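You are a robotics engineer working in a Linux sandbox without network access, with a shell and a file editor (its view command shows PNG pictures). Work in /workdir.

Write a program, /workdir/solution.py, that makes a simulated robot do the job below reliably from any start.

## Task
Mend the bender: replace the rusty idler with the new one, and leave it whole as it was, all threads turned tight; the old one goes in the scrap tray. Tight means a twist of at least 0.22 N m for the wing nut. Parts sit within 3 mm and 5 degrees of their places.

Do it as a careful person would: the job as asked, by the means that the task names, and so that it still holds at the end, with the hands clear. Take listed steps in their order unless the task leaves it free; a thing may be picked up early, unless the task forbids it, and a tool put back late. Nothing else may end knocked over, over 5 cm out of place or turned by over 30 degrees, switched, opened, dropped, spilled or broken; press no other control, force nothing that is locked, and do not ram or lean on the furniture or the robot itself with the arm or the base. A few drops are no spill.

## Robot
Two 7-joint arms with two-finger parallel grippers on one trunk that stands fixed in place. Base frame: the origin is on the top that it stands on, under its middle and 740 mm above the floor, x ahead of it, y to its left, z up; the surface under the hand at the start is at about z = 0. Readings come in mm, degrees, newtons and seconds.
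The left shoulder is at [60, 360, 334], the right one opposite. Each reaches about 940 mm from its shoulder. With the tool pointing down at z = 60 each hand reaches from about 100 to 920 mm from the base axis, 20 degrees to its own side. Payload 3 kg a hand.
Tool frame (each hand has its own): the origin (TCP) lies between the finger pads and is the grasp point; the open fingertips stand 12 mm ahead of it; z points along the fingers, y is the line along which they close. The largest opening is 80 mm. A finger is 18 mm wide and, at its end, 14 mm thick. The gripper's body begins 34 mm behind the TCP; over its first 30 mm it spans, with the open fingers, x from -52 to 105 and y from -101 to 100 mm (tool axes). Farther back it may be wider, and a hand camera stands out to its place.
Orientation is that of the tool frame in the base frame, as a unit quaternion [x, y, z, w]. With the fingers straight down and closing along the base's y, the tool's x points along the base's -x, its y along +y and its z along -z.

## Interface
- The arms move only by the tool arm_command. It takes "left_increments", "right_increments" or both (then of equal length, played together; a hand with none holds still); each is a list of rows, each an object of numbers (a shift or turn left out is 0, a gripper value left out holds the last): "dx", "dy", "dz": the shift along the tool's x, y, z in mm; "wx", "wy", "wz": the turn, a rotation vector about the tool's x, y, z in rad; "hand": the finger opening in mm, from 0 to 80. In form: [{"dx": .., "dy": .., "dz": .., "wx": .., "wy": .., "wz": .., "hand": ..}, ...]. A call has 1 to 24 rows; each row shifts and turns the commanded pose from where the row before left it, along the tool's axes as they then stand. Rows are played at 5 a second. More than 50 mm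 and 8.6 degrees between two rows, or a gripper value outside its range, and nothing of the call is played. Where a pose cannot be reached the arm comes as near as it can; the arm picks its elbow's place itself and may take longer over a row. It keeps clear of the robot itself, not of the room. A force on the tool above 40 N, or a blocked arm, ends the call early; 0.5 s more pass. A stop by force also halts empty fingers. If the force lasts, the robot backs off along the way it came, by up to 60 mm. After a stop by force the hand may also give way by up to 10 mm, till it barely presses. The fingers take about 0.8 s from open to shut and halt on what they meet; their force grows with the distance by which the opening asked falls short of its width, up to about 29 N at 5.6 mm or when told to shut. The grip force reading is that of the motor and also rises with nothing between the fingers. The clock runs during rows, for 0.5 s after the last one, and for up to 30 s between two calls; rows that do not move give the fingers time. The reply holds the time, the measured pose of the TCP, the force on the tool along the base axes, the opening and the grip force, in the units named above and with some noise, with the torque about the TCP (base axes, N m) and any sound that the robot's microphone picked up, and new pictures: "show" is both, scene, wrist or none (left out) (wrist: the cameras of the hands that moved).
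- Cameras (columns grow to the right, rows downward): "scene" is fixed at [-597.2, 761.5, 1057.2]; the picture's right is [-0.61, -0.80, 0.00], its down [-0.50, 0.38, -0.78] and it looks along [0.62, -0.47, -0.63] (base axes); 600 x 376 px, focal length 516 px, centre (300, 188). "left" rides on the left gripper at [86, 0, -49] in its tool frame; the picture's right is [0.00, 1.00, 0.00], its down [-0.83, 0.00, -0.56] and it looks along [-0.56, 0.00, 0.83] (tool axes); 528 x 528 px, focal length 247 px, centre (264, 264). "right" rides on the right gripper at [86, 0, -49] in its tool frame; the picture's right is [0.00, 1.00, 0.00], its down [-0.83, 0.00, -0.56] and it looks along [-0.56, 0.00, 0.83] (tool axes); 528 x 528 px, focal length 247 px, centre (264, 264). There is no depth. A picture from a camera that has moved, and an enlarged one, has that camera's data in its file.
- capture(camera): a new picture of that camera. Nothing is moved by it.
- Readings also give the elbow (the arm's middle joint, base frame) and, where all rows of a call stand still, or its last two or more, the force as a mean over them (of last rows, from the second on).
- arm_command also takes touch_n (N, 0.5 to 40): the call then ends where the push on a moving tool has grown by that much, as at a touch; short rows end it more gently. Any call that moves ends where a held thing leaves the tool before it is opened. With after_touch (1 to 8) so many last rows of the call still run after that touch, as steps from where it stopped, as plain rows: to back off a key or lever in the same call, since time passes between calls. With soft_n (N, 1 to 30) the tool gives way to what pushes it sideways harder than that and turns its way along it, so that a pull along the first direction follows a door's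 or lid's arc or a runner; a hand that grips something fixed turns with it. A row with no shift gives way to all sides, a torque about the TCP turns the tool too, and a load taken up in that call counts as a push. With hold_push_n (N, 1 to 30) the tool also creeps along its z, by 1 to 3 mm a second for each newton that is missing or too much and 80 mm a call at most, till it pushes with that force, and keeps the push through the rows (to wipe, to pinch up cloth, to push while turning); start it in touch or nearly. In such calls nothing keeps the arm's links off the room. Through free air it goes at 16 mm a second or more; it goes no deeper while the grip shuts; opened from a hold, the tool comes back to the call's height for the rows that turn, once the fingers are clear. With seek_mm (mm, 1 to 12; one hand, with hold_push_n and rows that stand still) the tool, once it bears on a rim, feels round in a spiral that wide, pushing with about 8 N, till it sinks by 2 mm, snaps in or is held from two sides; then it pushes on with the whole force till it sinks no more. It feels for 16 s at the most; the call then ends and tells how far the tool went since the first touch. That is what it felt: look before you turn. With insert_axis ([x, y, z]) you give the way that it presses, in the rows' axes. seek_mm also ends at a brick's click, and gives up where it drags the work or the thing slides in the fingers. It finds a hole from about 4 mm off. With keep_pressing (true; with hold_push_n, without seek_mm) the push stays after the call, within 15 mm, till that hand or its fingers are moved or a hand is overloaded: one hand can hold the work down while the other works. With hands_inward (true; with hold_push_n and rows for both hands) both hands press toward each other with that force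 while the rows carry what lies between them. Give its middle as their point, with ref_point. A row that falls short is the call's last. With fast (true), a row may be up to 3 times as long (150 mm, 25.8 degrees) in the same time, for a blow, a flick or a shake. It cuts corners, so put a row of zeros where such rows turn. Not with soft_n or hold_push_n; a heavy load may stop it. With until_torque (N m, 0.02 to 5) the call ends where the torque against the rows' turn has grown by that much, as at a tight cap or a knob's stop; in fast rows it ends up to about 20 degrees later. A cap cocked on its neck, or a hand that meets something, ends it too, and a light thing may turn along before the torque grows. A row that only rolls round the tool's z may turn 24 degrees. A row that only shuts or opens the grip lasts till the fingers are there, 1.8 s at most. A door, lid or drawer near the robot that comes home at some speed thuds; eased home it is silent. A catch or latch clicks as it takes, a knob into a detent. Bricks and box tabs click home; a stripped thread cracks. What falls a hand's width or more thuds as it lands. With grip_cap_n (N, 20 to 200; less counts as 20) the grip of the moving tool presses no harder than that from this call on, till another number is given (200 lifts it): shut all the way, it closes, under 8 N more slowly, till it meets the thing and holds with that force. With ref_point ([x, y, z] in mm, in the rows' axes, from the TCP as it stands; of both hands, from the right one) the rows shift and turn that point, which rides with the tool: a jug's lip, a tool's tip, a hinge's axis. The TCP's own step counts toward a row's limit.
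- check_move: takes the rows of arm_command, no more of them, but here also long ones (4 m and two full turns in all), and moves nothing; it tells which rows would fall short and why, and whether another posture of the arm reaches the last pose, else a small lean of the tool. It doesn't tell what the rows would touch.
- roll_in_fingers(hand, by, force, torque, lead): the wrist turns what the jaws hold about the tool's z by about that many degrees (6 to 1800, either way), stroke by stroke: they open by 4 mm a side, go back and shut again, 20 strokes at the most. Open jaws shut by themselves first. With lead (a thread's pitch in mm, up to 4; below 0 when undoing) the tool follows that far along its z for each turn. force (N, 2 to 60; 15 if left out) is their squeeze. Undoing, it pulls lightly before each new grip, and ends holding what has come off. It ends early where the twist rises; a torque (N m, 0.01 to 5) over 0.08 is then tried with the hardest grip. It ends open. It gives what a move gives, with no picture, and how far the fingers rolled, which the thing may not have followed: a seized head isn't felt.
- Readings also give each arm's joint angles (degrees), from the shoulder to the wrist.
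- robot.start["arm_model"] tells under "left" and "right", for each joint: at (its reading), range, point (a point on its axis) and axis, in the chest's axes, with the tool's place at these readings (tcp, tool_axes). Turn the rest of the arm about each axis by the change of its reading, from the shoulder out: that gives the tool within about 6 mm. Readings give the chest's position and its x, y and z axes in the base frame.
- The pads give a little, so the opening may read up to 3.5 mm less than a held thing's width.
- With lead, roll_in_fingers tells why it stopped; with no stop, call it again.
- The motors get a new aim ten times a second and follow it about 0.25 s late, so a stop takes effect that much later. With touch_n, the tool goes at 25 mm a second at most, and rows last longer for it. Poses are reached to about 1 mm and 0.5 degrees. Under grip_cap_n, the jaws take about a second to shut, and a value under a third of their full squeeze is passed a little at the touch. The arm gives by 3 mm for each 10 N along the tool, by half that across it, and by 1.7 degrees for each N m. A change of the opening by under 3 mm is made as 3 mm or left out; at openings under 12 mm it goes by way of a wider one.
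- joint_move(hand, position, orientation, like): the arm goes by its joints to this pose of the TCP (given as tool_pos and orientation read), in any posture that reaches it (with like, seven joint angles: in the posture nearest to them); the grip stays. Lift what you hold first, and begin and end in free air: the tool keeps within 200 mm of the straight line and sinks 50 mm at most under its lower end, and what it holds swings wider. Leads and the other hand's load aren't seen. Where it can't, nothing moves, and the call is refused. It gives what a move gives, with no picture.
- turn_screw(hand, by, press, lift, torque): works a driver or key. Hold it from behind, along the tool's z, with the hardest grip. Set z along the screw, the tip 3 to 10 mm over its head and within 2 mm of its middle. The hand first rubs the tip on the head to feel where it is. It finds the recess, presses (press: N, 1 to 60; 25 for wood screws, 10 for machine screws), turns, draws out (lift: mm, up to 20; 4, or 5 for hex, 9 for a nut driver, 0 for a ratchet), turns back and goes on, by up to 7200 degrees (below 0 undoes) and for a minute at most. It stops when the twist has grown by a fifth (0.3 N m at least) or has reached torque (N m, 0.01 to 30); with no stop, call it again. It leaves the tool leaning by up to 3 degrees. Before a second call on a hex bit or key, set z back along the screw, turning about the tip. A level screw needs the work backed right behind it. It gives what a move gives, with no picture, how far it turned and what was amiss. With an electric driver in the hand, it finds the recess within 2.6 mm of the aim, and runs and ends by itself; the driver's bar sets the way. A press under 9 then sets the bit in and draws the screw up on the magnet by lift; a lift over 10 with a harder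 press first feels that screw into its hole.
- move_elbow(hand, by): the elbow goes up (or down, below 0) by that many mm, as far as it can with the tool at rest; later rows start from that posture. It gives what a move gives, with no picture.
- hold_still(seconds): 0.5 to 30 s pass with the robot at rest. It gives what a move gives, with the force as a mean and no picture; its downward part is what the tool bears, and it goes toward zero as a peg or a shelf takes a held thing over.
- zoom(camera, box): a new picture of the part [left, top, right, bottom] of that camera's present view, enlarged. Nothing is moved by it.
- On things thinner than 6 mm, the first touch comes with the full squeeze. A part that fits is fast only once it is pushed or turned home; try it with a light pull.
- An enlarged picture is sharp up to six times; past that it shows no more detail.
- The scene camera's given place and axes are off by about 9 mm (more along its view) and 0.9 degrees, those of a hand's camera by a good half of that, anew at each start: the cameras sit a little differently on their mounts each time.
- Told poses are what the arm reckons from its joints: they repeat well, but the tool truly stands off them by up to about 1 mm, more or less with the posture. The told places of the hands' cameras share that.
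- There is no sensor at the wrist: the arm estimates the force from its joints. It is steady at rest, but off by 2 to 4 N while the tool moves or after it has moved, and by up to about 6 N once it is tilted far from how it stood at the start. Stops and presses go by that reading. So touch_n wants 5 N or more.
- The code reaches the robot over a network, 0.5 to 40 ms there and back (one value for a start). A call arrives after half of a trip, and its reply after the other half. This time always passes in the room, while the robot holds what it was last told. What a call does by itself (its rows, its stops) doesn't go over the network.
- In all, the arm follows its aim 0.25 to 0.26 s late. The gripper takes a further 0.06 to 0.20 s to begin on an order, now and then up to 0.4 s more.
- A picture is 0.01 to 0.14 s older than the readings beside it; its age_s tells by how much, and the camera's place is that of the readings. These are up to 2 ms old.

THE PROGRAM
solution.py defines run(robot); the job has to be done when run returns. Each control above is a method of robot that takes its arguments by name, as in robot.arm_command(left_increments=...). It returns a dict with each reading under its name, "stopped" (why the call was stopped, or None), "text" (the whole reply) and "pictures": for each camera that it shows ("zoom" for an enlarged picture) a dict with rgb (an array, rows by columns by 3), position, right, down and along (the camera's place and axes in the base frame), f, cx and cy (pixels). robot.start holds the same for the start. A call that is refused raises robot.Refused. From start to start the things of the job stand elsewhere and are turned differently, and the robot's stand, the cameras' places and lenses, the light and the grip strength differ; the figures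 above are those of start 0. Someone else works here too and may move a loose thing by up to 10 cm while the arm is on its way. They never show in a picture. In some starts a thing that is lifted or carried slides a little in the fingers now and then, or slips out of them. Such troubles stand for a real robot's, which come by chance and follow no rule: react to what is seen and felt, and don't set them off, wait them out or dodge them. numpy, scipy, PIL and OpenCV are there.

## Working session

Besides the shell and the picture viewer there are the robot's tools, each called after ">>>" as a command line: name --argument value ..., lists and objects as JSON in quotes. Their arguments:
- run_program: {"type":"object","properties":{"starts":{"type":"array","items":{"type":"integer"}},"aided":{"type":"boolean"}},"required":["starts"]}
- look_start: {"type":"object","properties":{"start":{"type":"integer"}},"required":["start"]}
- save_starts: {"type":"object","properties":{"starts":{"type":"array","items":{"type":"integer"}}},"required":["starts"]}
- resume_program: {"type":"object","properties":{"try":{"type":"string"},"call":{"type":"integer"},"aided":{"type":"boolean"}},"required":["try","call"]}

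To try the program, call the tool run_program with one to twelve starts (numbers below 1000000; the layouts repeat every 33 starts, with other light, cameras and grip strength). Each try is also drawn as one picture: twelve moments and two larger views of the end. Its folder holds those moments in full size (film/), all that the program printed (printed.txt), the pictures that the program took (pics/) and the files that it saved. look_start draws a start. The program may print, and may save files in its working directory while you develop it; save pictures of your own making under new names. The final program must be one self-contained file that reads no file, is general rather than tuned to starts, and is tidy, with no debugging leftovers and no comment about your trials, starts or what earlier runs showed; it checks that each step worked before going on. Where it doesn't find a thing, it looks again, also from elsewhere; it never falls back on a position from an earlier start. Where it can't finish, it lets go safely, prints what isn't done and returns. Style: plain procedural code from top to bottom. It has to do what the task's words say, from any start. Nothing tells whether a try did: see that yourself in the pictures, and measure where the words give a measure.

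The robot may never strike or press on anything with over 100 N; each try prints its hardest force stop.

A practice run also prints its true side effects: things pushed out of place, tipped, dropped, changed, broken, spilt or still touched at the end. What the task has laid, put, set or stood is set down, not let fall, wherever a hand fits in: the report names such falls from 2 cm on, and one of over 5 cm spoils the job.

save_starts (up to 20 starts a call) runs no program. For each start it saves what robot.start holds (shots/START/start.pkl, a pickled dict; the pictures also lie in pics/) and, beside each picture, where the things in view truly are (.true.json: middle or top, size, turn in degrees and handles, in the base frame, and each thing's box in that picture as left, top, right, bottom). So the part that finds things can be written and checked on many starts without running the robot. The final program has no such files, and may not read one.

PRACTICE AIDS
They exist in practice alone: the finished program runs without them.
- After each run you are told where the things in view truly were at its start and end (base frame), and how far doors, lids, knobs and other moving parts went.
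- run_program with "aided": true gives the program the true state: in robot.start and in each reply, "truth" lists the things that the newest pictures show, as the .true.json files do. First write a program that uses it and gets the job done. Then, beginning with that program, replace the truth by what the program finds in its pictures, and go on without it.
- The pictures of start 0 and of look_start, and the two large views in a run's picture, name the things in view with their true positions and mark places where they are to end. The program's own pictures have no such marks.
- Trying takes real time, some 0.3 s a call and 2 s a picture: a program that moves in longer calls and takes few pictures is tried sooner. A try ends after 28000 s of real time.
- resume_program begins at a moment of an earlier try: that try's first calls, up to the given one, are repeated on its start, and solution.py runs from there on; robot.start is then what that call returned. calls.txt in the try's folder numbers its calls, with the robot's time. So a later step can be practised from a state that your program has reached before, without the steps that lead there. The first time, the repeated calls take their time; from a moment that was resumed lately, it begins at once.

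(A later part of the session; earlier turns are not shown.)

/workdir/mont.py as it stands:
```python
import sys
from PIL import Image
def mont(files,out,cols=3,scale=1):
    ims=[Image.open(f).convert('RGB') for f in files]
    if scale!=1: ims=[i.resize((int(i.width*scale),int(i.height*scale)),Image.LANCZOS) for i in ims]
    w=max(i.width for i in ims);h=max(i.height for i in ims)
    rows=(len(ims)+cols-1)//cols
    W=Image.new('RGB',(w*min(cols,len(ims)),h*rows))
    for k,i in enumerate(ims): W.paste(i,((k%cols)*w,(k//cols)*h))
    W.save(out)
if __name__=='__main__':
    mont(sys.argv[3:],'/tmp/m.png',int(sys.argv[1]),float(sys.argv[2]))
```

>>> resume_program --try "020_start0" --call 97

```text
start 0: the program ran to its end; ended at 86 s after 17 calls; force stops 0; side effects: none; picture: runs/029_start0/film.png
truly, at the start (base frame, mm): idler middle [106.0, 192.0, 31.0], turned -90.0 degrees; idler middle [232.0, 94.0, 15.0], turned -100.0 degrees; top plate middle [122.0, 150.0, 57.0], turned -90.0 degrees; crank middle [175.0, 150.0, 100.0], turned 0.0 degrees; wing nut middle [120.0, 242.0, 65.0], turned -90.0 degrees; wing nut middle [120.0, 58.0, 65.0], turned -90.0 degrees; shaft cap middle [137.0, 150.0, 102.0], turned -90.0 degrees; rusty idler middle [106.0, 108.0, 31.0], turned -90.0 degrees; scrap tray top [160.0, -170.0, 4.0], turned -90.0 degrees; rolled hoop middle [460.0, -310.0, 10.0], turned -90.0 degrees; rolled hoop middle [440.0, -150.0, 10.0], turned -90.0 degrees; leaflet middle [429.0, 367.0, 133.0], turned -84.0 degrees; scrap tray middle [160.0, -170.0, 15.0], turned -90.0 degrees
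truly, at the end (base frame, mm): idler middle [106.0, 192.0, 31.0], turned -90.0 degrees; drive roller middle [136.0, 150.0, 59.0], turned -91.0 degrees; top plate middle [122.0, 150.0, 57.0], turned -90.0 degrees; crank middle [290.0, -72.0, 30.0], turned -3.0 degrees; wing nut middle [120.0, 242.0, 65.0], turned -90.0 degrees; wing nut middle [120.0, 58.0, 65.0], turned -90.0 degrees; rusty idler middle [106.0, 108.0, 31.0], turned -90.0 degrees; scrap tray top [160.0, -170.0, 4.0], turned -90.0 degrees; leaflet middle [429.0, 367.0, 133.0], turned -84.0 degrees; scrap tray middle [160.0, -170.0, 15.0], turned -90.0 degrees
```

```bash
cd /workdir; cat $(ls -d runs/*/|tail -1)log.txt | cut -c1-200
```

```text
 51 [ 65.9   5.1 159.9 180.   -0.1] F 0.2 -2.4 2.4 Tz 0.06 w 0.0 [66, -14, 25, 162, 12, 31, -99]  
 55 [ 65.7   5.1 104.7 180.   -0.2] F -0.1 -2.2 3.3 Tz 0.05 w 0.0 [63, -2, 27, 162, 4, 20, -94]  
t_width: 0.0
right_gripper_force: 20.0
right_joint angles: [62.9, -2.4, 27.0, 162.4, 3.6, 20.0, -93.5]
right_elbow: [54.0, -288.9, 652.8]
right joints allow a turn about the tool's z of: [50.0, -60.0]
chest position: [-0.1, -0.1, 334.0]
chest axes: [[1.0, 0.0, 0.0], [0.0, 1.0, 0.0], [0.0, 0.0, 1.0]]
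 67 [119.8 242.6  65.3 -64.   32.2] F -0.2 -3.1 2.1 Tz -0.08 w 51.9 [74, 32, 15, 120, 84, 8, 66]  
-34 69 [120.7 241.8  65.3 -33.9  31.7] F 1.4 -3.1 1.4 Tz 0.03 w 51.9 [72, 32, 9, 118, 57, 29, 63]  
[] [ 120. -131.  559.]
-96 71 [120.3 241.1  65.1 -96.1  31.9] F 0.2 -1.7 2.7 Tz 0.03 w 51.9 [93, 36, -2, 110, 131, -4, 56]  
[] [  48.  -109.   542.2]
-32 73 [119.4 242.2  64.9 -31.9  31.8] F 0.8 -1.8 1.8 Tz -0.02 w 51.9 [67, 33, 14, 118, 52, 28, 64]  
[] [ 134.  -132.1  556.2]
-96 75 [120.3 241.9  65.4 -96.4  32.3] F 0.1 -1.2 4.4 Tz 0.14 w 51.9 [93, 36, -2, 108, 138, -5, 50]  
[] [  50.2 -107.1  540.9]
-28 77 [120.3 242.3  64.  -28.9  31.9] F 0.2 -0.7 -1.1 Tz -0.06 w 51.9 [63, 34, 18, 118, 47, 29, 64]  
[] [ 145.9 -133.9  553.2]
-98 79 [120.4 242.5  65.4 -98.4  31.7] F 1.6 -0.6 2.6 Tz 0.23 w 51.9 [93, 37, -2, 108, 137, -6, 52]  
[] [  49.1 -106.   539. ]
-24 82 [119.5 241.5  65.3 -28.7  31.8] F -0.6 -0.9 -0.5 Tz 0.0 w 51.9 [62, 34, 19, 118, 46, 28, 65]  
["ow 10 (row 10: the arm would meet the robot's body; short by 0.0 mm and 5.0 degrees)"] [ 148.9 -134.9  553.9]
-104 84 [120.2 242.1  65.1 -98.7  32.2] F 0.9 -3.3 3.5 Tz 0.14 w 51.9 [95, 37, -4, 108, 140, -6, 51]  
["ow 10 (row 10: the arm would meet the robot's body; short by 0.0 mm and 6.0 degrees)"] [  43.  -106.1  537.9]
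-32 86 [120.3 242.1  64.9 -31.4  31.8] F 0.7 -2.1 1.8 Tz 0.1 w 51.9 [61, 34, 20, 118, 47, 26, 67]  
[] [ 151.1 -136.   554.1]
```

```bash
cd /workdir; d=$(ls -d runs/*/|tail -1); python3 mont.py 2 1 $(ls $d/pics/*_right.png | tail -1) $(ls $d/film/* | sed -n 8p)
```

```text
(no output)
```

View /tmp/m.png

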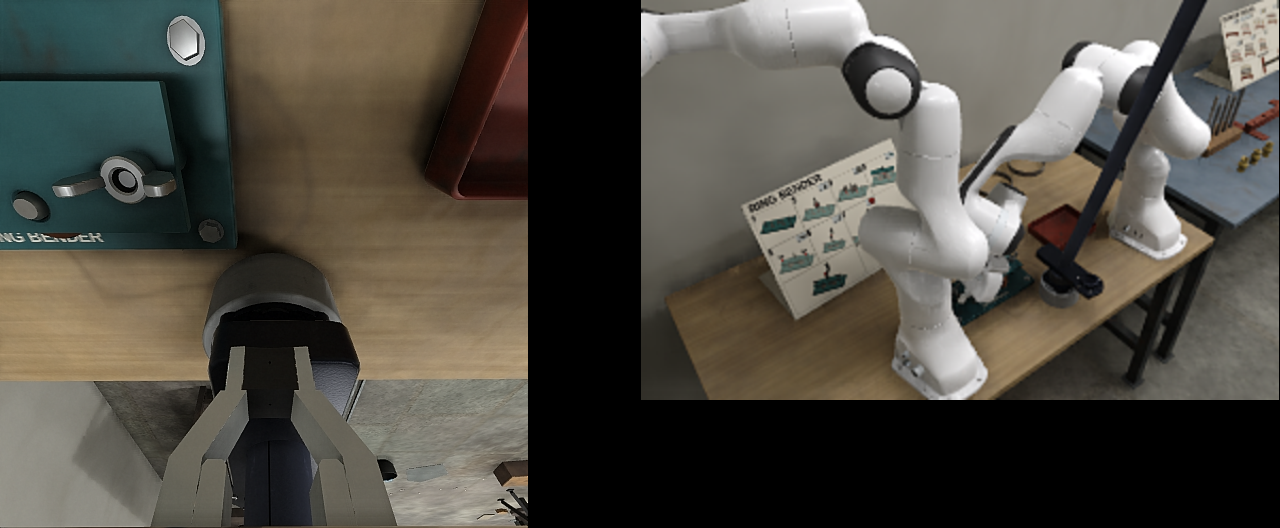

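```bash
cd /workdir && ls && cat src/10_head.py && cat src/20_motion.py
```

```text
dev.py
last.sh
lay.py
lib0.py
mk.sh
mont.py
off.py
pics
res.sh
runs
shots
solution.py
src
start0
t.py
t_aid.py
"""Replace the rusty idler of the ring bender with the new one.

A pose of a hand is [x, y, z, yaw, tilt] of its pinch point, which lies a little ahead of the TCP.
At yaw 0 the hand's camera is on the -x side; a positive tilt raises the camera.
A place of a thing is [x, y, z, yaw] of the foot of its upright axis. Units: mm, degrees, N.
"""
import re
from itertools import islice

import cv2
import numpy as np
from scipy.optimize import least_squares
from scipy.spatial.transform import Rotation

PINCH = 7.0
SHOULDERS = {"left": np.array([60.0, 360.0]), "right": np.array([60.0, -360.0])}
THREAD_PITCH = 1.25
CRANK_LEAN = 7.0
MAP_ORIGIN, MAP_CELL, MAP_SIZE = np.array([-250.0, -700.0]), 2.0, (500, 780)


def disc(x, y, radius):
    angles = np.linspace(0, 2 * np.pi, 32, endpoint=False)
    return np.c_[x + radius * np.cos(angles), y + radius * np.sin(angles)]


def rect(x0, y0, x1, y1):
    return np.array([[x0, y0], [x1, y0], [x1, y1], [x0, y1]], float)


# Shapes as upright prisms (outline, bottom, top) round each thing's own axis.
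SHAPES = {
    "bender": [(rect(-52, -120, 52, 120), 0, 14), (disc(0, -92, 9), 14, 47), (disc(0, 92, 9), 14, 47),
               (disc(0, -92, 4), 47, 64), (disc(0, 92, 4), 47, 64), (disc(-14, -42, 6), 14, 58),
               (disc(-14, 42, 6), 14, 58), (disc(16, 0, 20), 16, 46), (disc(16, 0, 7), 46, 90),
               (disc(16, 0, 3), 90, 102)],
    "idler": [(disc(0, 0, 20), 0, 30)],
    "plate": [(rect(-42.5, -108, 14.5, 108), 0, 6), (disc(0, 0, 14), 6, 20)],
    "nut": [(disc(0, 0, 8.5), 0, 11), (rect(-20, -2, 20, 2), 8, 24)],
    "crank": [(disc(0, 0, 13), 0, 24), (rect(0, -8, 85, 8), 10, 18), (disc(77, 0, 10), 18, 69)],
    "cap": [(disc(0, 0, 13), 0, 19)],
    "tray": [(rect(-60, -80, 60, -76), 0, 30), (rect(-60, 76, 60, 80), 0, 30),
             (rect(-60, -80, -56, 80), 0, 30), (rect(56, -80, 60, 80), 0, 30)],
    "hoop": [(disc(0, 0, 61), 0, 20)],
    "leaflet": [(rect(-97 + 97 * z / 265, -210, 97, 210), z, z + 15) for z in range(0, 265, 15)],
}
# How each part is held: height of the pinch over its foot, opening before the grip, width in the grip,
# straight lift that frees it, and the hand's yaws against the part's own (None for a round part).
HOLDS = {
    "cap": dict(height=7, opening=54, width=24.4, lift=25, turns=(None,)),
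    "crank": dict(height=10, opening=54, width=25.9, lift=45, turns=(0,)),
    "nut": dict(height=12, opening=52, width=15.8, lift=20, turns=(0,)),
    "plate": dict(height=17, opening=50, width=26.7, lift=65, turns=(90, 270)),
    "idler": dict(height=15, opening=60, width=39.8, lift=55, turns=(None,)),
}
# The hand and wrist as boxes in the tool's axes: x from, x to, half width in y, z from, z to.
HAND_BOXES = [(-20, 20, 102, -70, -34), (-28, 28, 102, -104, -70), (-52, -27, 16, -85, -47),
              (70, 106, 13, -86, -52), (28, 70, 13, -100, -70), (-45, 45, 45, -165, -104),
              (-75, 75, 75, -140, -115), (-55, 55, 55, -290, -165)]

state = {}
places = {}


class Setback(Exception):
    """A step did not work out; the message tells which."""


# ---------------------------------------------------------------- moving a hand

def wrap(angle, period=360):
    return (angle + period / 2) % period - period / 2


def turned(points, yaw):
    """Points in the plane, turned about the origin."""
    c, s = np.cos(np.radians(yaw)), np.sin(np.radians(yaw))
    return np.asarray(points, float) @ np.array([[c, s], [-s, c]])


def tool_axes(pose):
    return Rotation.from_euler("ZY", [pose[3], 180 + pose[4]], degrees=True).as_matrix()


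def shifted(pose, x=0, y=0, z=0, yaw=0, tilt=0):
    return pose + np.array([x, y, z, yaw, tilt])


def reading(hand, name):
    return np.array(state["reply"][f"{hand}_{name}"], float)


def tool_frame(hand):
    return reading(hand, "tool_pos"), Rotation.from_quat(reading(hand, "orientation")).as_matrix()


def here(hand):
    """The measured pose; its yaw counts on through whole turns, as the wrist does."""
    tcp, axes = tool_frame(hand)
    yaw = np.degrees(np.arctan2(-axes[0, 1], axes[1, 1]))
    state["yaw"][hand] += wrap(yaw - state["yaw"][hand])
    return np.r_[tcp + PINCH * axes[:, 2], state["yaw"][hand], np.degrees(np.arctan2(axes[2, 0], -axes[2, 2]))]


def subdivide(start, way, mm, degrees):
    poses = []
    for goal in way:
        change = goal - start
        count = max(1, np.linalg.norm(change[:3]) / mm, np.linalg.norm(change[3:]) / degrees)
        poses += list(np.linspace(start, goal, int(np.ceil(count)) + 1)[1:])
        start = goal
    return poses


def rows_through(frame, poses):
    """Increments that lead from a tool frame through the poses."""
    tcp, axes = frame
    rows = []
    for pose in poses:
        next_axes = tool_axes(pose)
        next_tcp = pose[:3] - PINCH * next_axes[:, 2]
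        step = np.r_[axes.T @ (next_tcp - tcp), Rotation.from_matrix(axes.T @ next_axes).as_rotvec()]
        rows.append(dict(zip(("dx", "dy", "dz", "wx", "wy", "wz"), step.tolist())))
        tcp, axes = next_tcp, next_axes
    return rows


def play(hand, rows, **options):
    """Play the rows; returns why they were stopped, or None."""
    for first in range(0, len(rows), 22):
        state["reply"] = state["robot"].arm_command(**{f"{hand}_increments": rows[first:first + 22]}, **options)
        here(hand)
        if state["reply"]["stopped"]:
            return state["reply"]["stopped"]
    return None


def move(hand, *way, mm=40, degrees=7.8, **options):
    return play(hand, rows_through(tool_frame(hand), subdivide(here(hand), way, mm, degrees)), **options)


def fingers(hand, opening):
    play(hand, [{"hand": float(opening)}])
    return float(reading(hand, "width"))


def first_short(hand, poses):
    """Index of the first of these poses that the arm would not reach, or None."""
    text = state["robot"].check_move(**{f"{hand}_increments": rows_through(tool_frame(hand), poses)})["text"]
    if "every row" not in text: log('      chk', poses[-1], text[:150])
    return None if "every row" in text else int(re.search(r"row (\d+)", text).group(1)) - 1


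def reaches(hand, way):
    poses = subdivide(here(hand), way, 400, 50)
    return len(poses) <= 24 and first_short(hand, poses) is None


def follow(hand, way):
    """Go along a way through free air and make sure of having arrived."""
    stopped = move(hand, *way)
    for _ in range(2):
        error = here(hand) - way[-1]
        if not stopped and np.abs(error[:3]).max() < 1.5 and np.abs(error[3:]).max() < 1.0:
            return
        if stopped or np.abs(error).max() > 20:
            break
        stopped = move(hand, way[-1])
    if stopped or np.abs(here(hand) - way[-1]).max() > 4:
        raise Setback(f"the {hand} hand did not get through: {stopped or 'out of reach'}")


# ---------------------------------------------------------------- keeping clear of things

def kind_of(name):
    return name.split()[-1]


def outlines_of(name, place):
    return [(turned(outline, place[3]) + place[:2], place[2] + bottom, place[2] + top)
            for outline, bottom, top in SHAPES[kind_of(name)]]


def height_map(without=(), margin=4):
    """How high the bench and all that stands on it reach, each thing widened by a margin."""
    prisms = [prism for name, place in places.items() if name not in without for prism in outlines_of(name, place)]
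    prisms += [(disc(0, 0, 50), 0, 70), (rect(-150, -24, 77, 24), 0, 118), (rect(-250, -20, 20, 20), 0, 900)]
    for x, y in SHOULDERS.values():
        prisms += [(rect(x - 155, y - 96, x + 10, y + 96), 0, 20), (disc(x, y, 98 - margin), 0, 138),
                   (disc(x, y, 62 - margin), 0, 900)]
    heights = np.zeros(MAP_SIZE, np.float32)
    for outline, _, top in sorted(prisms, key=lambda prism: prism[2]):
        cells = np.round((outline - MAP_ORIGIN)[:, ::-1] / MAP_CELL * 16).astype(np.int32)
        cv2.fillConvexPoly(heights, cells, float(top), shift=4)
    size = 2 * int(margin / MAP_CELL) + 1
    return cv2.dilate(heights, cv2.getStructuringElement(cv2.MORPH_ELLIPSE, (size, size)))


def height_at(heights, points):
    cells = np.round((points[..., :2] - MAP_ORIGIN) / MAP_CELL).astype(int)
    return heights[cells[..., 0].clip(0, MAP_SIZE[0] - 1), cells[..., 1].clip(0, MAP_SIZE[1] - 1)]


def hand_points(opening):
    """Points on the hand's surface, from the pinch point, in the tool's axes."""
    boxes = [(x0, x1, -half, half, z0, z1) for x0, x1, half, z0, z1 in HAND_BOXES]
    for thickness, z0, z1 in ((14, -10, 12), (30, -34, -20)):
        inner, outer = opening / 2, opening / 2 + thickness
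        boxes += [(-9, 9, inner, outer, z0, z1), (-9, 9, -outer, -inner, z0, z1)]
    points = []
    for box in boxes:
        spacing = 9 if box[5] > -100 else 25
        spans = [np.linspace(a, b, int(np.ceil((b - a) / spacing)) + 1) for a, b in zip(box[::2], box[1::2])]
        grid = np.stack(np.meshgrid(*spans), -1).reshape(-1, 3)
        points.append(grid[(grid[:, 2] == box[5]) | (grid[:, 0] == box[0]) | (grid[:, 0] == box[1])])
    return np.vstack(points) - [0, 0, PINCH]


def load_points(name, place, pose):
    """Points on the underside of a part at a place, as a hand at this pose holds it."""
    points = []
    for outline, bottom, _ in outlines_of(name, place):
        rim = np.vstack([np.linspace(a, b, int(np.linalg.norm(b - a) / 6) + 2)
                         for a, b in zip(outline, np.roll(outline, 1, axis=0))])
        points.append(np.c_[rim, np.full(len(rim), bottom)])
    return (np.vstack(points) - pose[:3]) @ tool_axes(pose)


def clearance(heights, points, poses):
    """The least gap between the points of a hand at these poses and what lies beneath them."""
    gaps = []
    for pose in poses:
        spots = pose[:3] + points @ tool_axes(pose).T
        gaps.append((spots[:, 2] - height_at(heights, spots)).min())
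    return min(gaps)


def backed_off(pose, lift):
    """The two poses by which a hand leaves a spot: straight up, then back along the tool."""
    raised = shifted(pose, z=lift)
    return [raised, shifted(raised, *(-max(95 - lift, 0) * tool_axes(pose)[:, 2]))]


def crossings(start, goal, heights, points):
    """Ways between two poses in free air that clear everything, the low and direct ones first."""
    hub = np.r_[places["bender"][:2] + [70, 0]] if "bender" in places else (start[:2] + goal[:2]) / 2
    for over_hub in (False, True):
        found = 0
        for level in (0, 140, 190, 260, 330, 400):
            first, last = (shifted(pose, z=max(level - pose[2], 0)) for pose in (start, goal))
            middle = [np.r_[hub, max(level, 190), pose[3:]] for pose in (start, goal)] if over_hub else []
            way = [first, *middle, last, goal]
            if clearance(heights, points, subdivide(first, way[1:-1], 15, 8)) > 12:
                yield way
                found += 1
                if found == 2:
                    break


def raise_elbow(hand):
    """Bring an elbow that has swung out to the side back over the arm."""
    tcp, axes = tool_frame(hand)
    wrist = (tcp - 210 * axes[:, 2])[:2] - SHOULDERS[hand]
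    elbow = reading(hand, "elbow")[:2] - SHOULDERS[hand]
    if abs(wrist[0] * elbow[1] - wrist[1] * elbow[0]) > 90 * np.linalg.norm(wrist):
        rep(hand, 'elbow before %s' % reading(hand, 'elbow'))
        state["reply"] = state["robot"].move_elbow(hand=hand, by=150)
        rep(hand, 'elbow after %s' % reading(hand, 'elbow'))


def travel(hand, goal, load=None, then=()):
    """Go to a pose in free air, from which the poses of `then` have to be in reach."""
    raise_elbow(hand)
    heights = height_map(without=[load[0]] if load else [], margin=10)
    points = np.vstack([hand_points(80)] + ([load[1]] if load else []))
    for way in crossings(here(hand), goal, heights, points):
        if reaches(hand, [*way, *then]):
            follow(hand, way)
            return True
    return False


def stand_aside(spot):
    """Park the left arm upright and outward, with the slim side of its shoulder to the spot."""
    towards = np.degrees(np.arctan2(*(spot[:2] - SHOULDERS["left"])[::-1]))
    joints = [-towards, 12, max(towards - 65, -155), 100, 0, 68, -30]
    model = state["robot"].start["arm_model"]["left"]
    axes, offset = np.eye(3), np.zeros(3)
    for angle, angle_at, point, axis in zip(joints, model["at"], np.array(model["point"]), np.array(model["axis"])):
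        turn = Rotation.from_rotvec(axis / np.linalg.norm(axis) * np.radians(angle - angle_at)).as_matrix()
        offset, axes = offset + axes @ (point - turn @ point), axes @ turn
    position = axes @ model["tcp"] + offset + state["robot"].start["chest position"]
    orientation = Rotation.from_matrix(axes @ np.array(model["tool_axes"]).T).as_quat()
    state["reply"] = state["robot"].joint_move(hand="left", position=position.tolist(),
                                               orientation=orientation.tolist(), like=[float(j) for j in joints])
    here("left")
```

```bash
cd /workdir && cat src/40_handle.py
```

```text
# ---------------------------------------------------------------- choosing grips and spots

def on_bender(x, y, z, yaw=0):
    bender = places["bender"]
    return np.r_[bender[:2] + turned([x, y], bender[3]), z, bender[3] + yaw]


def bearing(hand, spot):
    """Direction of a spot from a hand's shoulder."""
    return np.degrees(np.arctan2(*(spot[:2] - SHOULDERS[hand])[::-1]))


def easy_yaw(hand, spot):
    """The yaw at which the last joint stands in the middle of its range."""
    return bearing(hand, spot) + (45 if hand == "right" else -45)


def arm_span(hand, pose):
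    """Distance from the shoulder to the wrist."""
    return np.linalg.norm(pose[:3] - 217 * tool_axes(pose)[:, 2] - np.r_[SHOULDERS[hand], 334])


def pose_at(name, place, yaw, tilt, back=0):
    """The pose that holds a part at a place, `back` mm off its axis; a crank on the bench lies askew."""
    kind = kind_of(name)
    askew = kind == "crank" and place[2] < 5
    pose = np.r_[place[:2], place[2] + HOLDS[kind]["height"] + 1.5 * askew, yaw, tilt + CRANK_LEAN * askew]
    return shifted(pose, *turned([back * np.sign(tilt), 0], yaw))


def poses_at(hand, name, place, heights, tilt, turn, back=0):
    """Poses that hold a part at a place and clear all else, the easiest first.

    turn is the hand's yaw against the part's own, or None where any will do.
    """
    middle = easy_yaw(hand, place)
    if turn is None:
        yaws = middle + np.arange(-150, 151, 10)
    else:
        period = 180 if kind_of(name) == "nut" else 360
        yaws = middle + wrap(place[3] + turn - middle, period) + period * np.array([-1, 0, 1])
    points = hand_points(HOLDS[kind_of(name)]["opening"])
    rated = []
    for yaw in yaws[np.abs(yaws - middle) <= 150]:
        pose = pose_at(name, place, yaw, tilt, back)
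        if 300 < arm_span(hand, pose) < 815 and clearance(heights[0], points, [pose]) > 0:
            roomy = [clearance(wider, points, [pose]) > 0 for wider in heights[1:]]
            rated.append((abs(yaw - middle) - 60 * sum(roomy), pose))
    return [pose for _, pose in sorted(rated, key=lambda pair: pair[0])]


def height_maps(name):
    return [height_map(without=[name], margin=margin) for margin in (2, 6, 14)]


def in_reach(hand, name, pose):
    raised, hover = backed_off(pose, HOLDS[kind_of(name)]["lift"])
    heights = height_map(margin=10)
    return any(reaches(hand, [*way, raised, pose]) for way in crossings(here(hand), hover, heights, hand_points(80)))


def free_spots(name):
    """Places on the bare bench for a part, the handiest for the right arm first."""
    heights = height_map(without=[name], margin=28)
    heights[~state["bare bench"]] = 1
    yaws = {"plate": (0, 90, 180, 270), "crank": (0, 45, 90, -45)}.get(kind_of(name), (0,))
    rated = []
    for yaw in yaws:
        origin = np.array([0, 0, 0, yaw], float)
        upright = np.zeros(5)
        footprint = load_points(name, origin, upright) @ tool_axes(upright).T
        footprint = np.vstack([footprint, footprint / 2])
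        for x in range(150, 481, 15):
            for y in range(-450, 451, 15):
                spot = origin + [x, y, 0, 0]
                reach = np.linalg.norm(spot[:2] - SHOULDERS["right"])
                if 305 < reach < 720 and height_at(heights, spot[:3] + footprint).max() == 0:
                    crowding = sum(max(130 - np.linalg.norm(spot[:2] - place[:2]), 0)
                                   for other, place in places.items() if other != name and place[2] < 5)
                    rated.append((np.linalg.norm(spot[:2] - on_bender(130, -150, 0)[:2])
                                  + 2 * max(340 - reach, 0) + crowding, spot))
    return [spot for _, spot in sorted(rated, key=lambda pair: pair[0])]


def put_poses(hand, name, targets, heights, tilt, turn, back=0):
    """Pairs of a target and a pose for it; on the bench a round part or a nut may face any way."""
    for target in targets:
        any_way = kind_of(name) == "nut"
        for pose in poses_at(hand, name, target, heights, tilt, None if any_way else turn, back)[:2]:
            yield (np.r_[target[:3], pose[3] - turn] if any_way else target), pose


def choose_grip(name, targets, grips):
    """The first of the grips (hand, tilt, back) that serves both where the part is and at one of the targets."""
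    heights = height_maps(name)
    for hand, tilt, back in grips:
        for turn in HOLDS[kind_of(name)]["turns"]:
            sources = poses_at(hand, name, places[name], heights, tilt, turn, back)
            goals = list(islice(put_poses(hand, name, targets, heights, tilt, turn, back), 4)) if sources else []
            if targets and not goals:
                continue
            for pose in sources[:4]:
                if in_reach(hand, name, pose):
                    if not targets or any(in_reach(hand, name, goal) for _, goal in goals):
                        return dict(name=name, hand=hand, tilt=tilt, back=back, turn=turn, pose=pose)
                    break
    return None


# ---------------------------------------------------------------- taking and putting

def descend(hand, pose, force=8, mm=3):
    """Go gently down to a pose; returns how far above it the hand came to bear on something."""
    for _ in range(3):
        if not guarded(hand, pose, mm=mm, touch_n=force):
            break
        lowest = here(hand)[2]
        guarded(hand, shifted(here(hand), z=-1.5), mm=1)
        if here(hand)[2] > lowest - 0.7:
            break
    return here(hand)[2] - pose[2]


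def guarded(hand, *way, **options):
    """A move with a part in the fingers: the part has to be there afterwards."""
    stopped = move(hand, *way, **options)
    check_held()
    return stopped


def check_held():
    grip = state["held"]
    if grip and abs(reading(grip["hand"], "width") - HOLDS[kind_of(grip["name"])]["width"]) > 3:
        state["held"] = None
        places[grip["name"]] = np.r_[here(grip["hand"])[:2], 0, places[grip["name"]][3]]
        raise Setback(f"the {grip['name']} slipped out of the fingers")


def reach_down(hand, pose, lift):
    follow(hand, [shifted(pose, z=lift)])
    if move(hand, shifted(pose, z=10), touch_n=12) or move(hand, pose, touch_n=12):
        raise Setback("the fingers met something on the way down")


def take(grip):
    """Close the fingers on a part, after a last look at it if it lies loose."""
    name, hand, pose = grip["name"], grip["hand"], grip["pose"]
    hold = HOLDS[kind_of(name)]
    raised, hover = backed_off(pose, hold["lift"])
    if not travel(hand, hover, then=[raised, pose]):
        raise Setback(f"no way leads to the {name}")
    fingers(hand, hold["opening"])
    if places[name][2] < 5:
        change = look_again(hand, name)
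        if np.abs(change).max() > 8:
            raise Setback(f"the {name} is not where it was")
        pose = shifted(pose, change[0], change[1], 0, 0 if grip["turn"] is None else change[3])
    reach_down(hand, pose, hold["lift"])
    if abs(fingers(hand, 0) - hold["width"]) > 2:
        raise Setback(f"the fingers did not close on the {name}")
    state["held"] = dict(grip, load=(name, load_points(name, places[name], pose)))
    rep(hand, 'took ' + name)


def lift_out():
    grip = state["held"]
    hand = grip["hand"]
    raised, hover = backed_off(here(hand), HOLDS[kind_of(grip["name"])]["lift"])
    if guarded(hand, shifted(here(hand), z=14), mm=2) or guarded(hand, raised, mm=8):
        raise Setback(f"the {grip['name']} does not come free")
    rep(hand, ' lifted')
    follow(hand, [hover])
    check_held()


def carry_to(goals):
    """Carry the held part to just above the first of the (place, pose) pairs that a way leads to."""
    grip = state["held"]
    for place, pose in islice(goals, 12):
        raised, hover = backed_off(pose, HOLDS[kind_of(grip["name"])]["lift"])
        if travel(grip["hand"], hover, load=grip["load"], then=[raised, pose]):
            follow(grip["hand"], [raised])
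            check_held()
            return place, pose
    raise Setback(f"no way leads to a place for the {grip['name']}")


def goals_for(targets):
    grip = state["held"]
    return put_poses(grip["hand"], grip["name"], targets, height_maps(grip["name"]),
                     grip["tilt"], grip["turn"], grip["back"])


def let_go(place):
    grip = state["held"]
    hand, hold = grip["hand"], HOLDS[kind_of(grip["name"])]
    places[grip["name"]], state["held"] = place, None
    fingers(hand, hold["opening"])
    follow(hand, backed_off(here(hand), hold["lift"]))


def set_down(targets):
    """Stand the held part on the bench or in the tray."""
    hand, name = state["held"]["hand"], state["held"]["name"]
    place, pose = carry_to(goals_for(targets))
    guarded(hand, shifted(pose, z=12), touch_n=12)
    gap = descend(hand, shifted(pose, z=-5), force=6, mm=1.5) - 5
    rep(hand, 'set %s gap %.1f' % (name, gap))
    if gap > 10:
        raise Setback(f"something lies under the {name}")
    let_go(np.r_[place[:2] + here(hand)[:2] - pose[:2], place[2:]])


def seek(hand, push=10, radius=4):
    """Feel round for the pin under the held part."""
    down = tool_frame(hand)[1].T @ [0, 0, -1]
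    play(hand, [{}] * 4, hold_push_n=push, seek_mm=radius, insert_axis=down.tolist())
    rep(hand, ' seek')
    check_held()


def slide_on(seat):
    """Lower the held part over its pins to its seat; where it hangs, feel for them and wiggle it."""
    hand, name = state["held"]["hand"], state["held"]["name"]
    _, pose = carry_to(goals_for([seat]))
    for attempt in range(6):
        gap = descend(hand, np.r_[here(hand)[:2] if attempt else pose[:2], pose[2] - 4, here(hand)[3:]]) - 4
        rep(hand, 'slide %s gap %.1f' % (name, gap))
        if gap < 4 or (kind_of(name) == "cap" and gap < 8):
            return
        if attempt % 2 == 0 and kind_of(name) in ("plate", "crank"):
            swing = 3 if kind_of(name) == "plate" else 12
            start = here(hand)
            for yaw in np.array([0.3, -0.3, 0.6, -0.6, 1, -1, 0]) * swing:
                guarded(hand, np.r_[here(hand)[:3], start[3] + yaw, start[4]], degrees=swing / 3)
                if here(hand)[2] < start[2] - 1.2:
                    break
            rep(hand, ' wiggled')
        else:
            seek(hand)
    raise Setback(f"the {name} does not go onto its seat")


# ---------------------------------------------------------------- the wing nuts

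def clear_yaws(name, seat):
    """Stretches of yaw (tilt, low, high) in which the hand clears everything at a nut, the best first.

    A tilted hand may have its camera turned away from the shoulder; the wrist manages that best wound clockwise.
    """
    heights, points = height_map(without=[name], margin=2), hand_points(HOLDS["nut"]["opening"])
    stretches = []
    for tilt, least, most in ((0, -140, 140), (32, -250, 110)):
        yaws = easy_yaw("right", seat) + np.arange(least, most + 1, 2)
        poses = [pose_at(name, seat, yaw, tilt) for yaw in yaws]
        clear = [clearance(heights, points, [pose]) > 0 and arm_span("right", pose) > 285 for pose in poses]
        edges = np.flatnonzero(np.diff(np.r_[0, clear, 0])).reshape(-1, 2)
        found = [(tilt, yaws[first], yaws[last - 1]) for first, last in edges if last - first > 25]
        stretches += sorted(found, key=lambda stretch: stretch[1] - stretch[2])
    return stretches


def stroke_to(name, yaw, **options):
    """Turn the held nut to a yaw of the hand, following its thread; a yaw that proves out of reach is given up."""
    start, nut, swing = here("right"), places[name], state["swing"][name]
    rise = (yaw - start[3]) / 360 * THREAD_PITCH
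    stopped = move("right", np.r_[start[:2], start[2] + rise, yaw, swing[0]], **options)
    reached = here("right")[3]
    nut += [0, 0, (reached - start[3]) / 360 * THREAD_PITCH, reached - start[3]]
    if not stopped and abs(reached - yaw) > 3 and swing[2] - swing[1] > 56:
        swing[2 if rise > 0 else 1] -= np.sign(rise) * min(abs(reached - yaw), swing[2] - swing[1] - 54)
    rep('right', 'stroke %.0f %.1f' % (reached - start[3], nut[2]))
    return stopped


def next_hold(wings, start, end):
    """The yaw nearest to `start` at which the fingers can take the hub between the wings, or the wing tips."""
    for yaw in np.linspace(start, end, int(abs(end - start)) + 1)[:-10]:
        if not 20 < abs(wrap(wings - yaw, 180)) < 80:
            return yaw
    return start


def grasp_nut(name, start, end):
    """Swing the open hand back for a stroke from yaw `start` to `end`, and shut it. True if it has the hub.

    The width tells how the wings stand: pads that shut beside the hub push them to within 21 degrees.
    """
    nut, tilt = places[name], state["swing"][name][0]
    pose = pose_at(name, nut, next_hold(nut[3], start, end), tilt)
    rows = rows_through(tool_frame("right"), subdivide(here("right"), [pose], 40, 12 if tilt else 20))
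    if play("right", rows + [{}, {"hand": 0}], fast=True):
        raise Setback(f"the hand met something at the {name}")
    width = reading("right", "width")
    if width < 12:
        raise Setback(f"the {name} is not between the fingers")
    slant = wrap(nut[3] - here("right")[3], 180)
    expected = (0, 21) if width < 18 else (70, 90) if width > 35 else (21, 70)
    nut[3] += np.copysign(np.clip(abs(slant), *expected), slant) - slant
    rep('right', '  grasp %.0f' % slant)
    return width < 18


def comes_off():
    """Pull lightly at the held nut: a free one follows, one on its thread does not."""
    start = here("right")
    move("right", shifted(start, z=4), mm=2)
    rose = here("right")[2] - start[2]
    rep('right', '  pull %.1f' % rose)
    if rose < 2.2:
        move("right", shifted(here("right"), z=-4), mm=2)
    return rose >= 2.2


def unscrew(name, seat):
    """Undo a wing nut stroke by stroke, until it is free in the fingers."""
    hold, nut = HOLDS["nut"], places[name]
    for tilt, low, high in clear_yaws(name, seat):
        pose = pose_at(name, nut, (low + high) / 2, tilt)
        raised, hover = backed_off(pose, hold["lift"])
        if travel("right", hover, then=[raised, pose]):
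            break
    else:
        raise Setback(f"the hand has no room to turn the {name}")
    swing = state["swing"][name] = [tilt, low, high]
    log('range', swing)
    fingers("right", hold["opening"])
    reach_down("right", pose, hold["lift"])
    for _ in range(80):
        by_hub = grasp_nut(name, swing[1], swing[2])
        stroke_to(name, swing[2], degrees=7.8 if tilt else 15, fast=not tilt)
        if by_hub and nut[2] > seat[2] + 6 and comes_off():
            grip = dict(name=name, hand="right", tilt=tilt, back=0, turn=wrap(here("right")[3] - nut[3], 180))
            state["held"] = dict(grip, load=(name, load_points(name, nut, pose_at(name, nut, swing[2], tilt))))
            return
        fingers("right", hold["opening"])
        if nut[2] > seat[2] + 11:
            break
    raise Setback(f"the {name} does not come off")


def start_thread(name, seat):
    """Set the held nut on its stud and turn it until the thread has caught it."""
    tilt, low, high = state["swing"][name]
    tip = seat + [0, 0, 8, 0]
    turn = state["held"]["turn"]
    _, pose = carry_to(iter([(tip, pose_at(name, tip, high - 2, tilt))]))
    for attempt in range(4):
        gap = descend("right", np.r_[here("right")[:2] if attempt else pose[:2], pose[2] - 4, pose[3:]], force=6, mm=1.5) - 4
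        rep('right', 'nut on gap %.1f' % gap)
        if attempt:
            seek("right", push=8, radius=3)
        start = here("right")
        guarded("right", np.r_[start[:2], start[2] - 0.5, max(low, start[3] - 120), tilt])
        rep('right', ' turned')
        guarded("right", shifted(here("right"), z=1.5))
        if not comes_off():
            stroke = here("right")[3] - start[3]
            places[name] = np.r_[seat[:2], tip[2] - 0.5 + stroke / 360 * THREAD_PITCH, here("right")[3] - turn]
            state["held"] = None
            return
        guarded("right", np.r_[here("right")[:2], pose[2] + 6, pose[3:]])
    raise Setback(f"the {name} does not catch its thread")


def tighten(name, seat):
    """Run a nut down its thread and twist it home; the twist is read as the drop in torque on letting go."""
    swing, nut = state["swing"][name], places[name]
    fingers("right", HOLDS["nut"]["opening"])
    for _ in range(80):
        grasp_nut(name, swing[2], swing[1])
        if nut[2] > seat[2] + 1.6:
            stroke_to(name, swing[1], degrees=7.8 if swing[0] else 15, fast=not swing[0])
        else:
            stroke_to(name, swing[1], degrees=4, until_torque=0.5)
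        nut[2] = max(nut[2], seat[2])
        loaded = reading("right", "torque")[2]
        fingers("right", HOLDS["nut"]["opening"])
        twist = loaded - reading("right", "torque")[2]
        log('   twist %.2f' % twist)
        if twist > 0.4 and nut[2] < seat[2] + 1.6:
            follow("right", backed_off(here("right"), HOLDS["nut"]["lift"]))
            return
    raise Setback(f"the {name} does not come tight")
```

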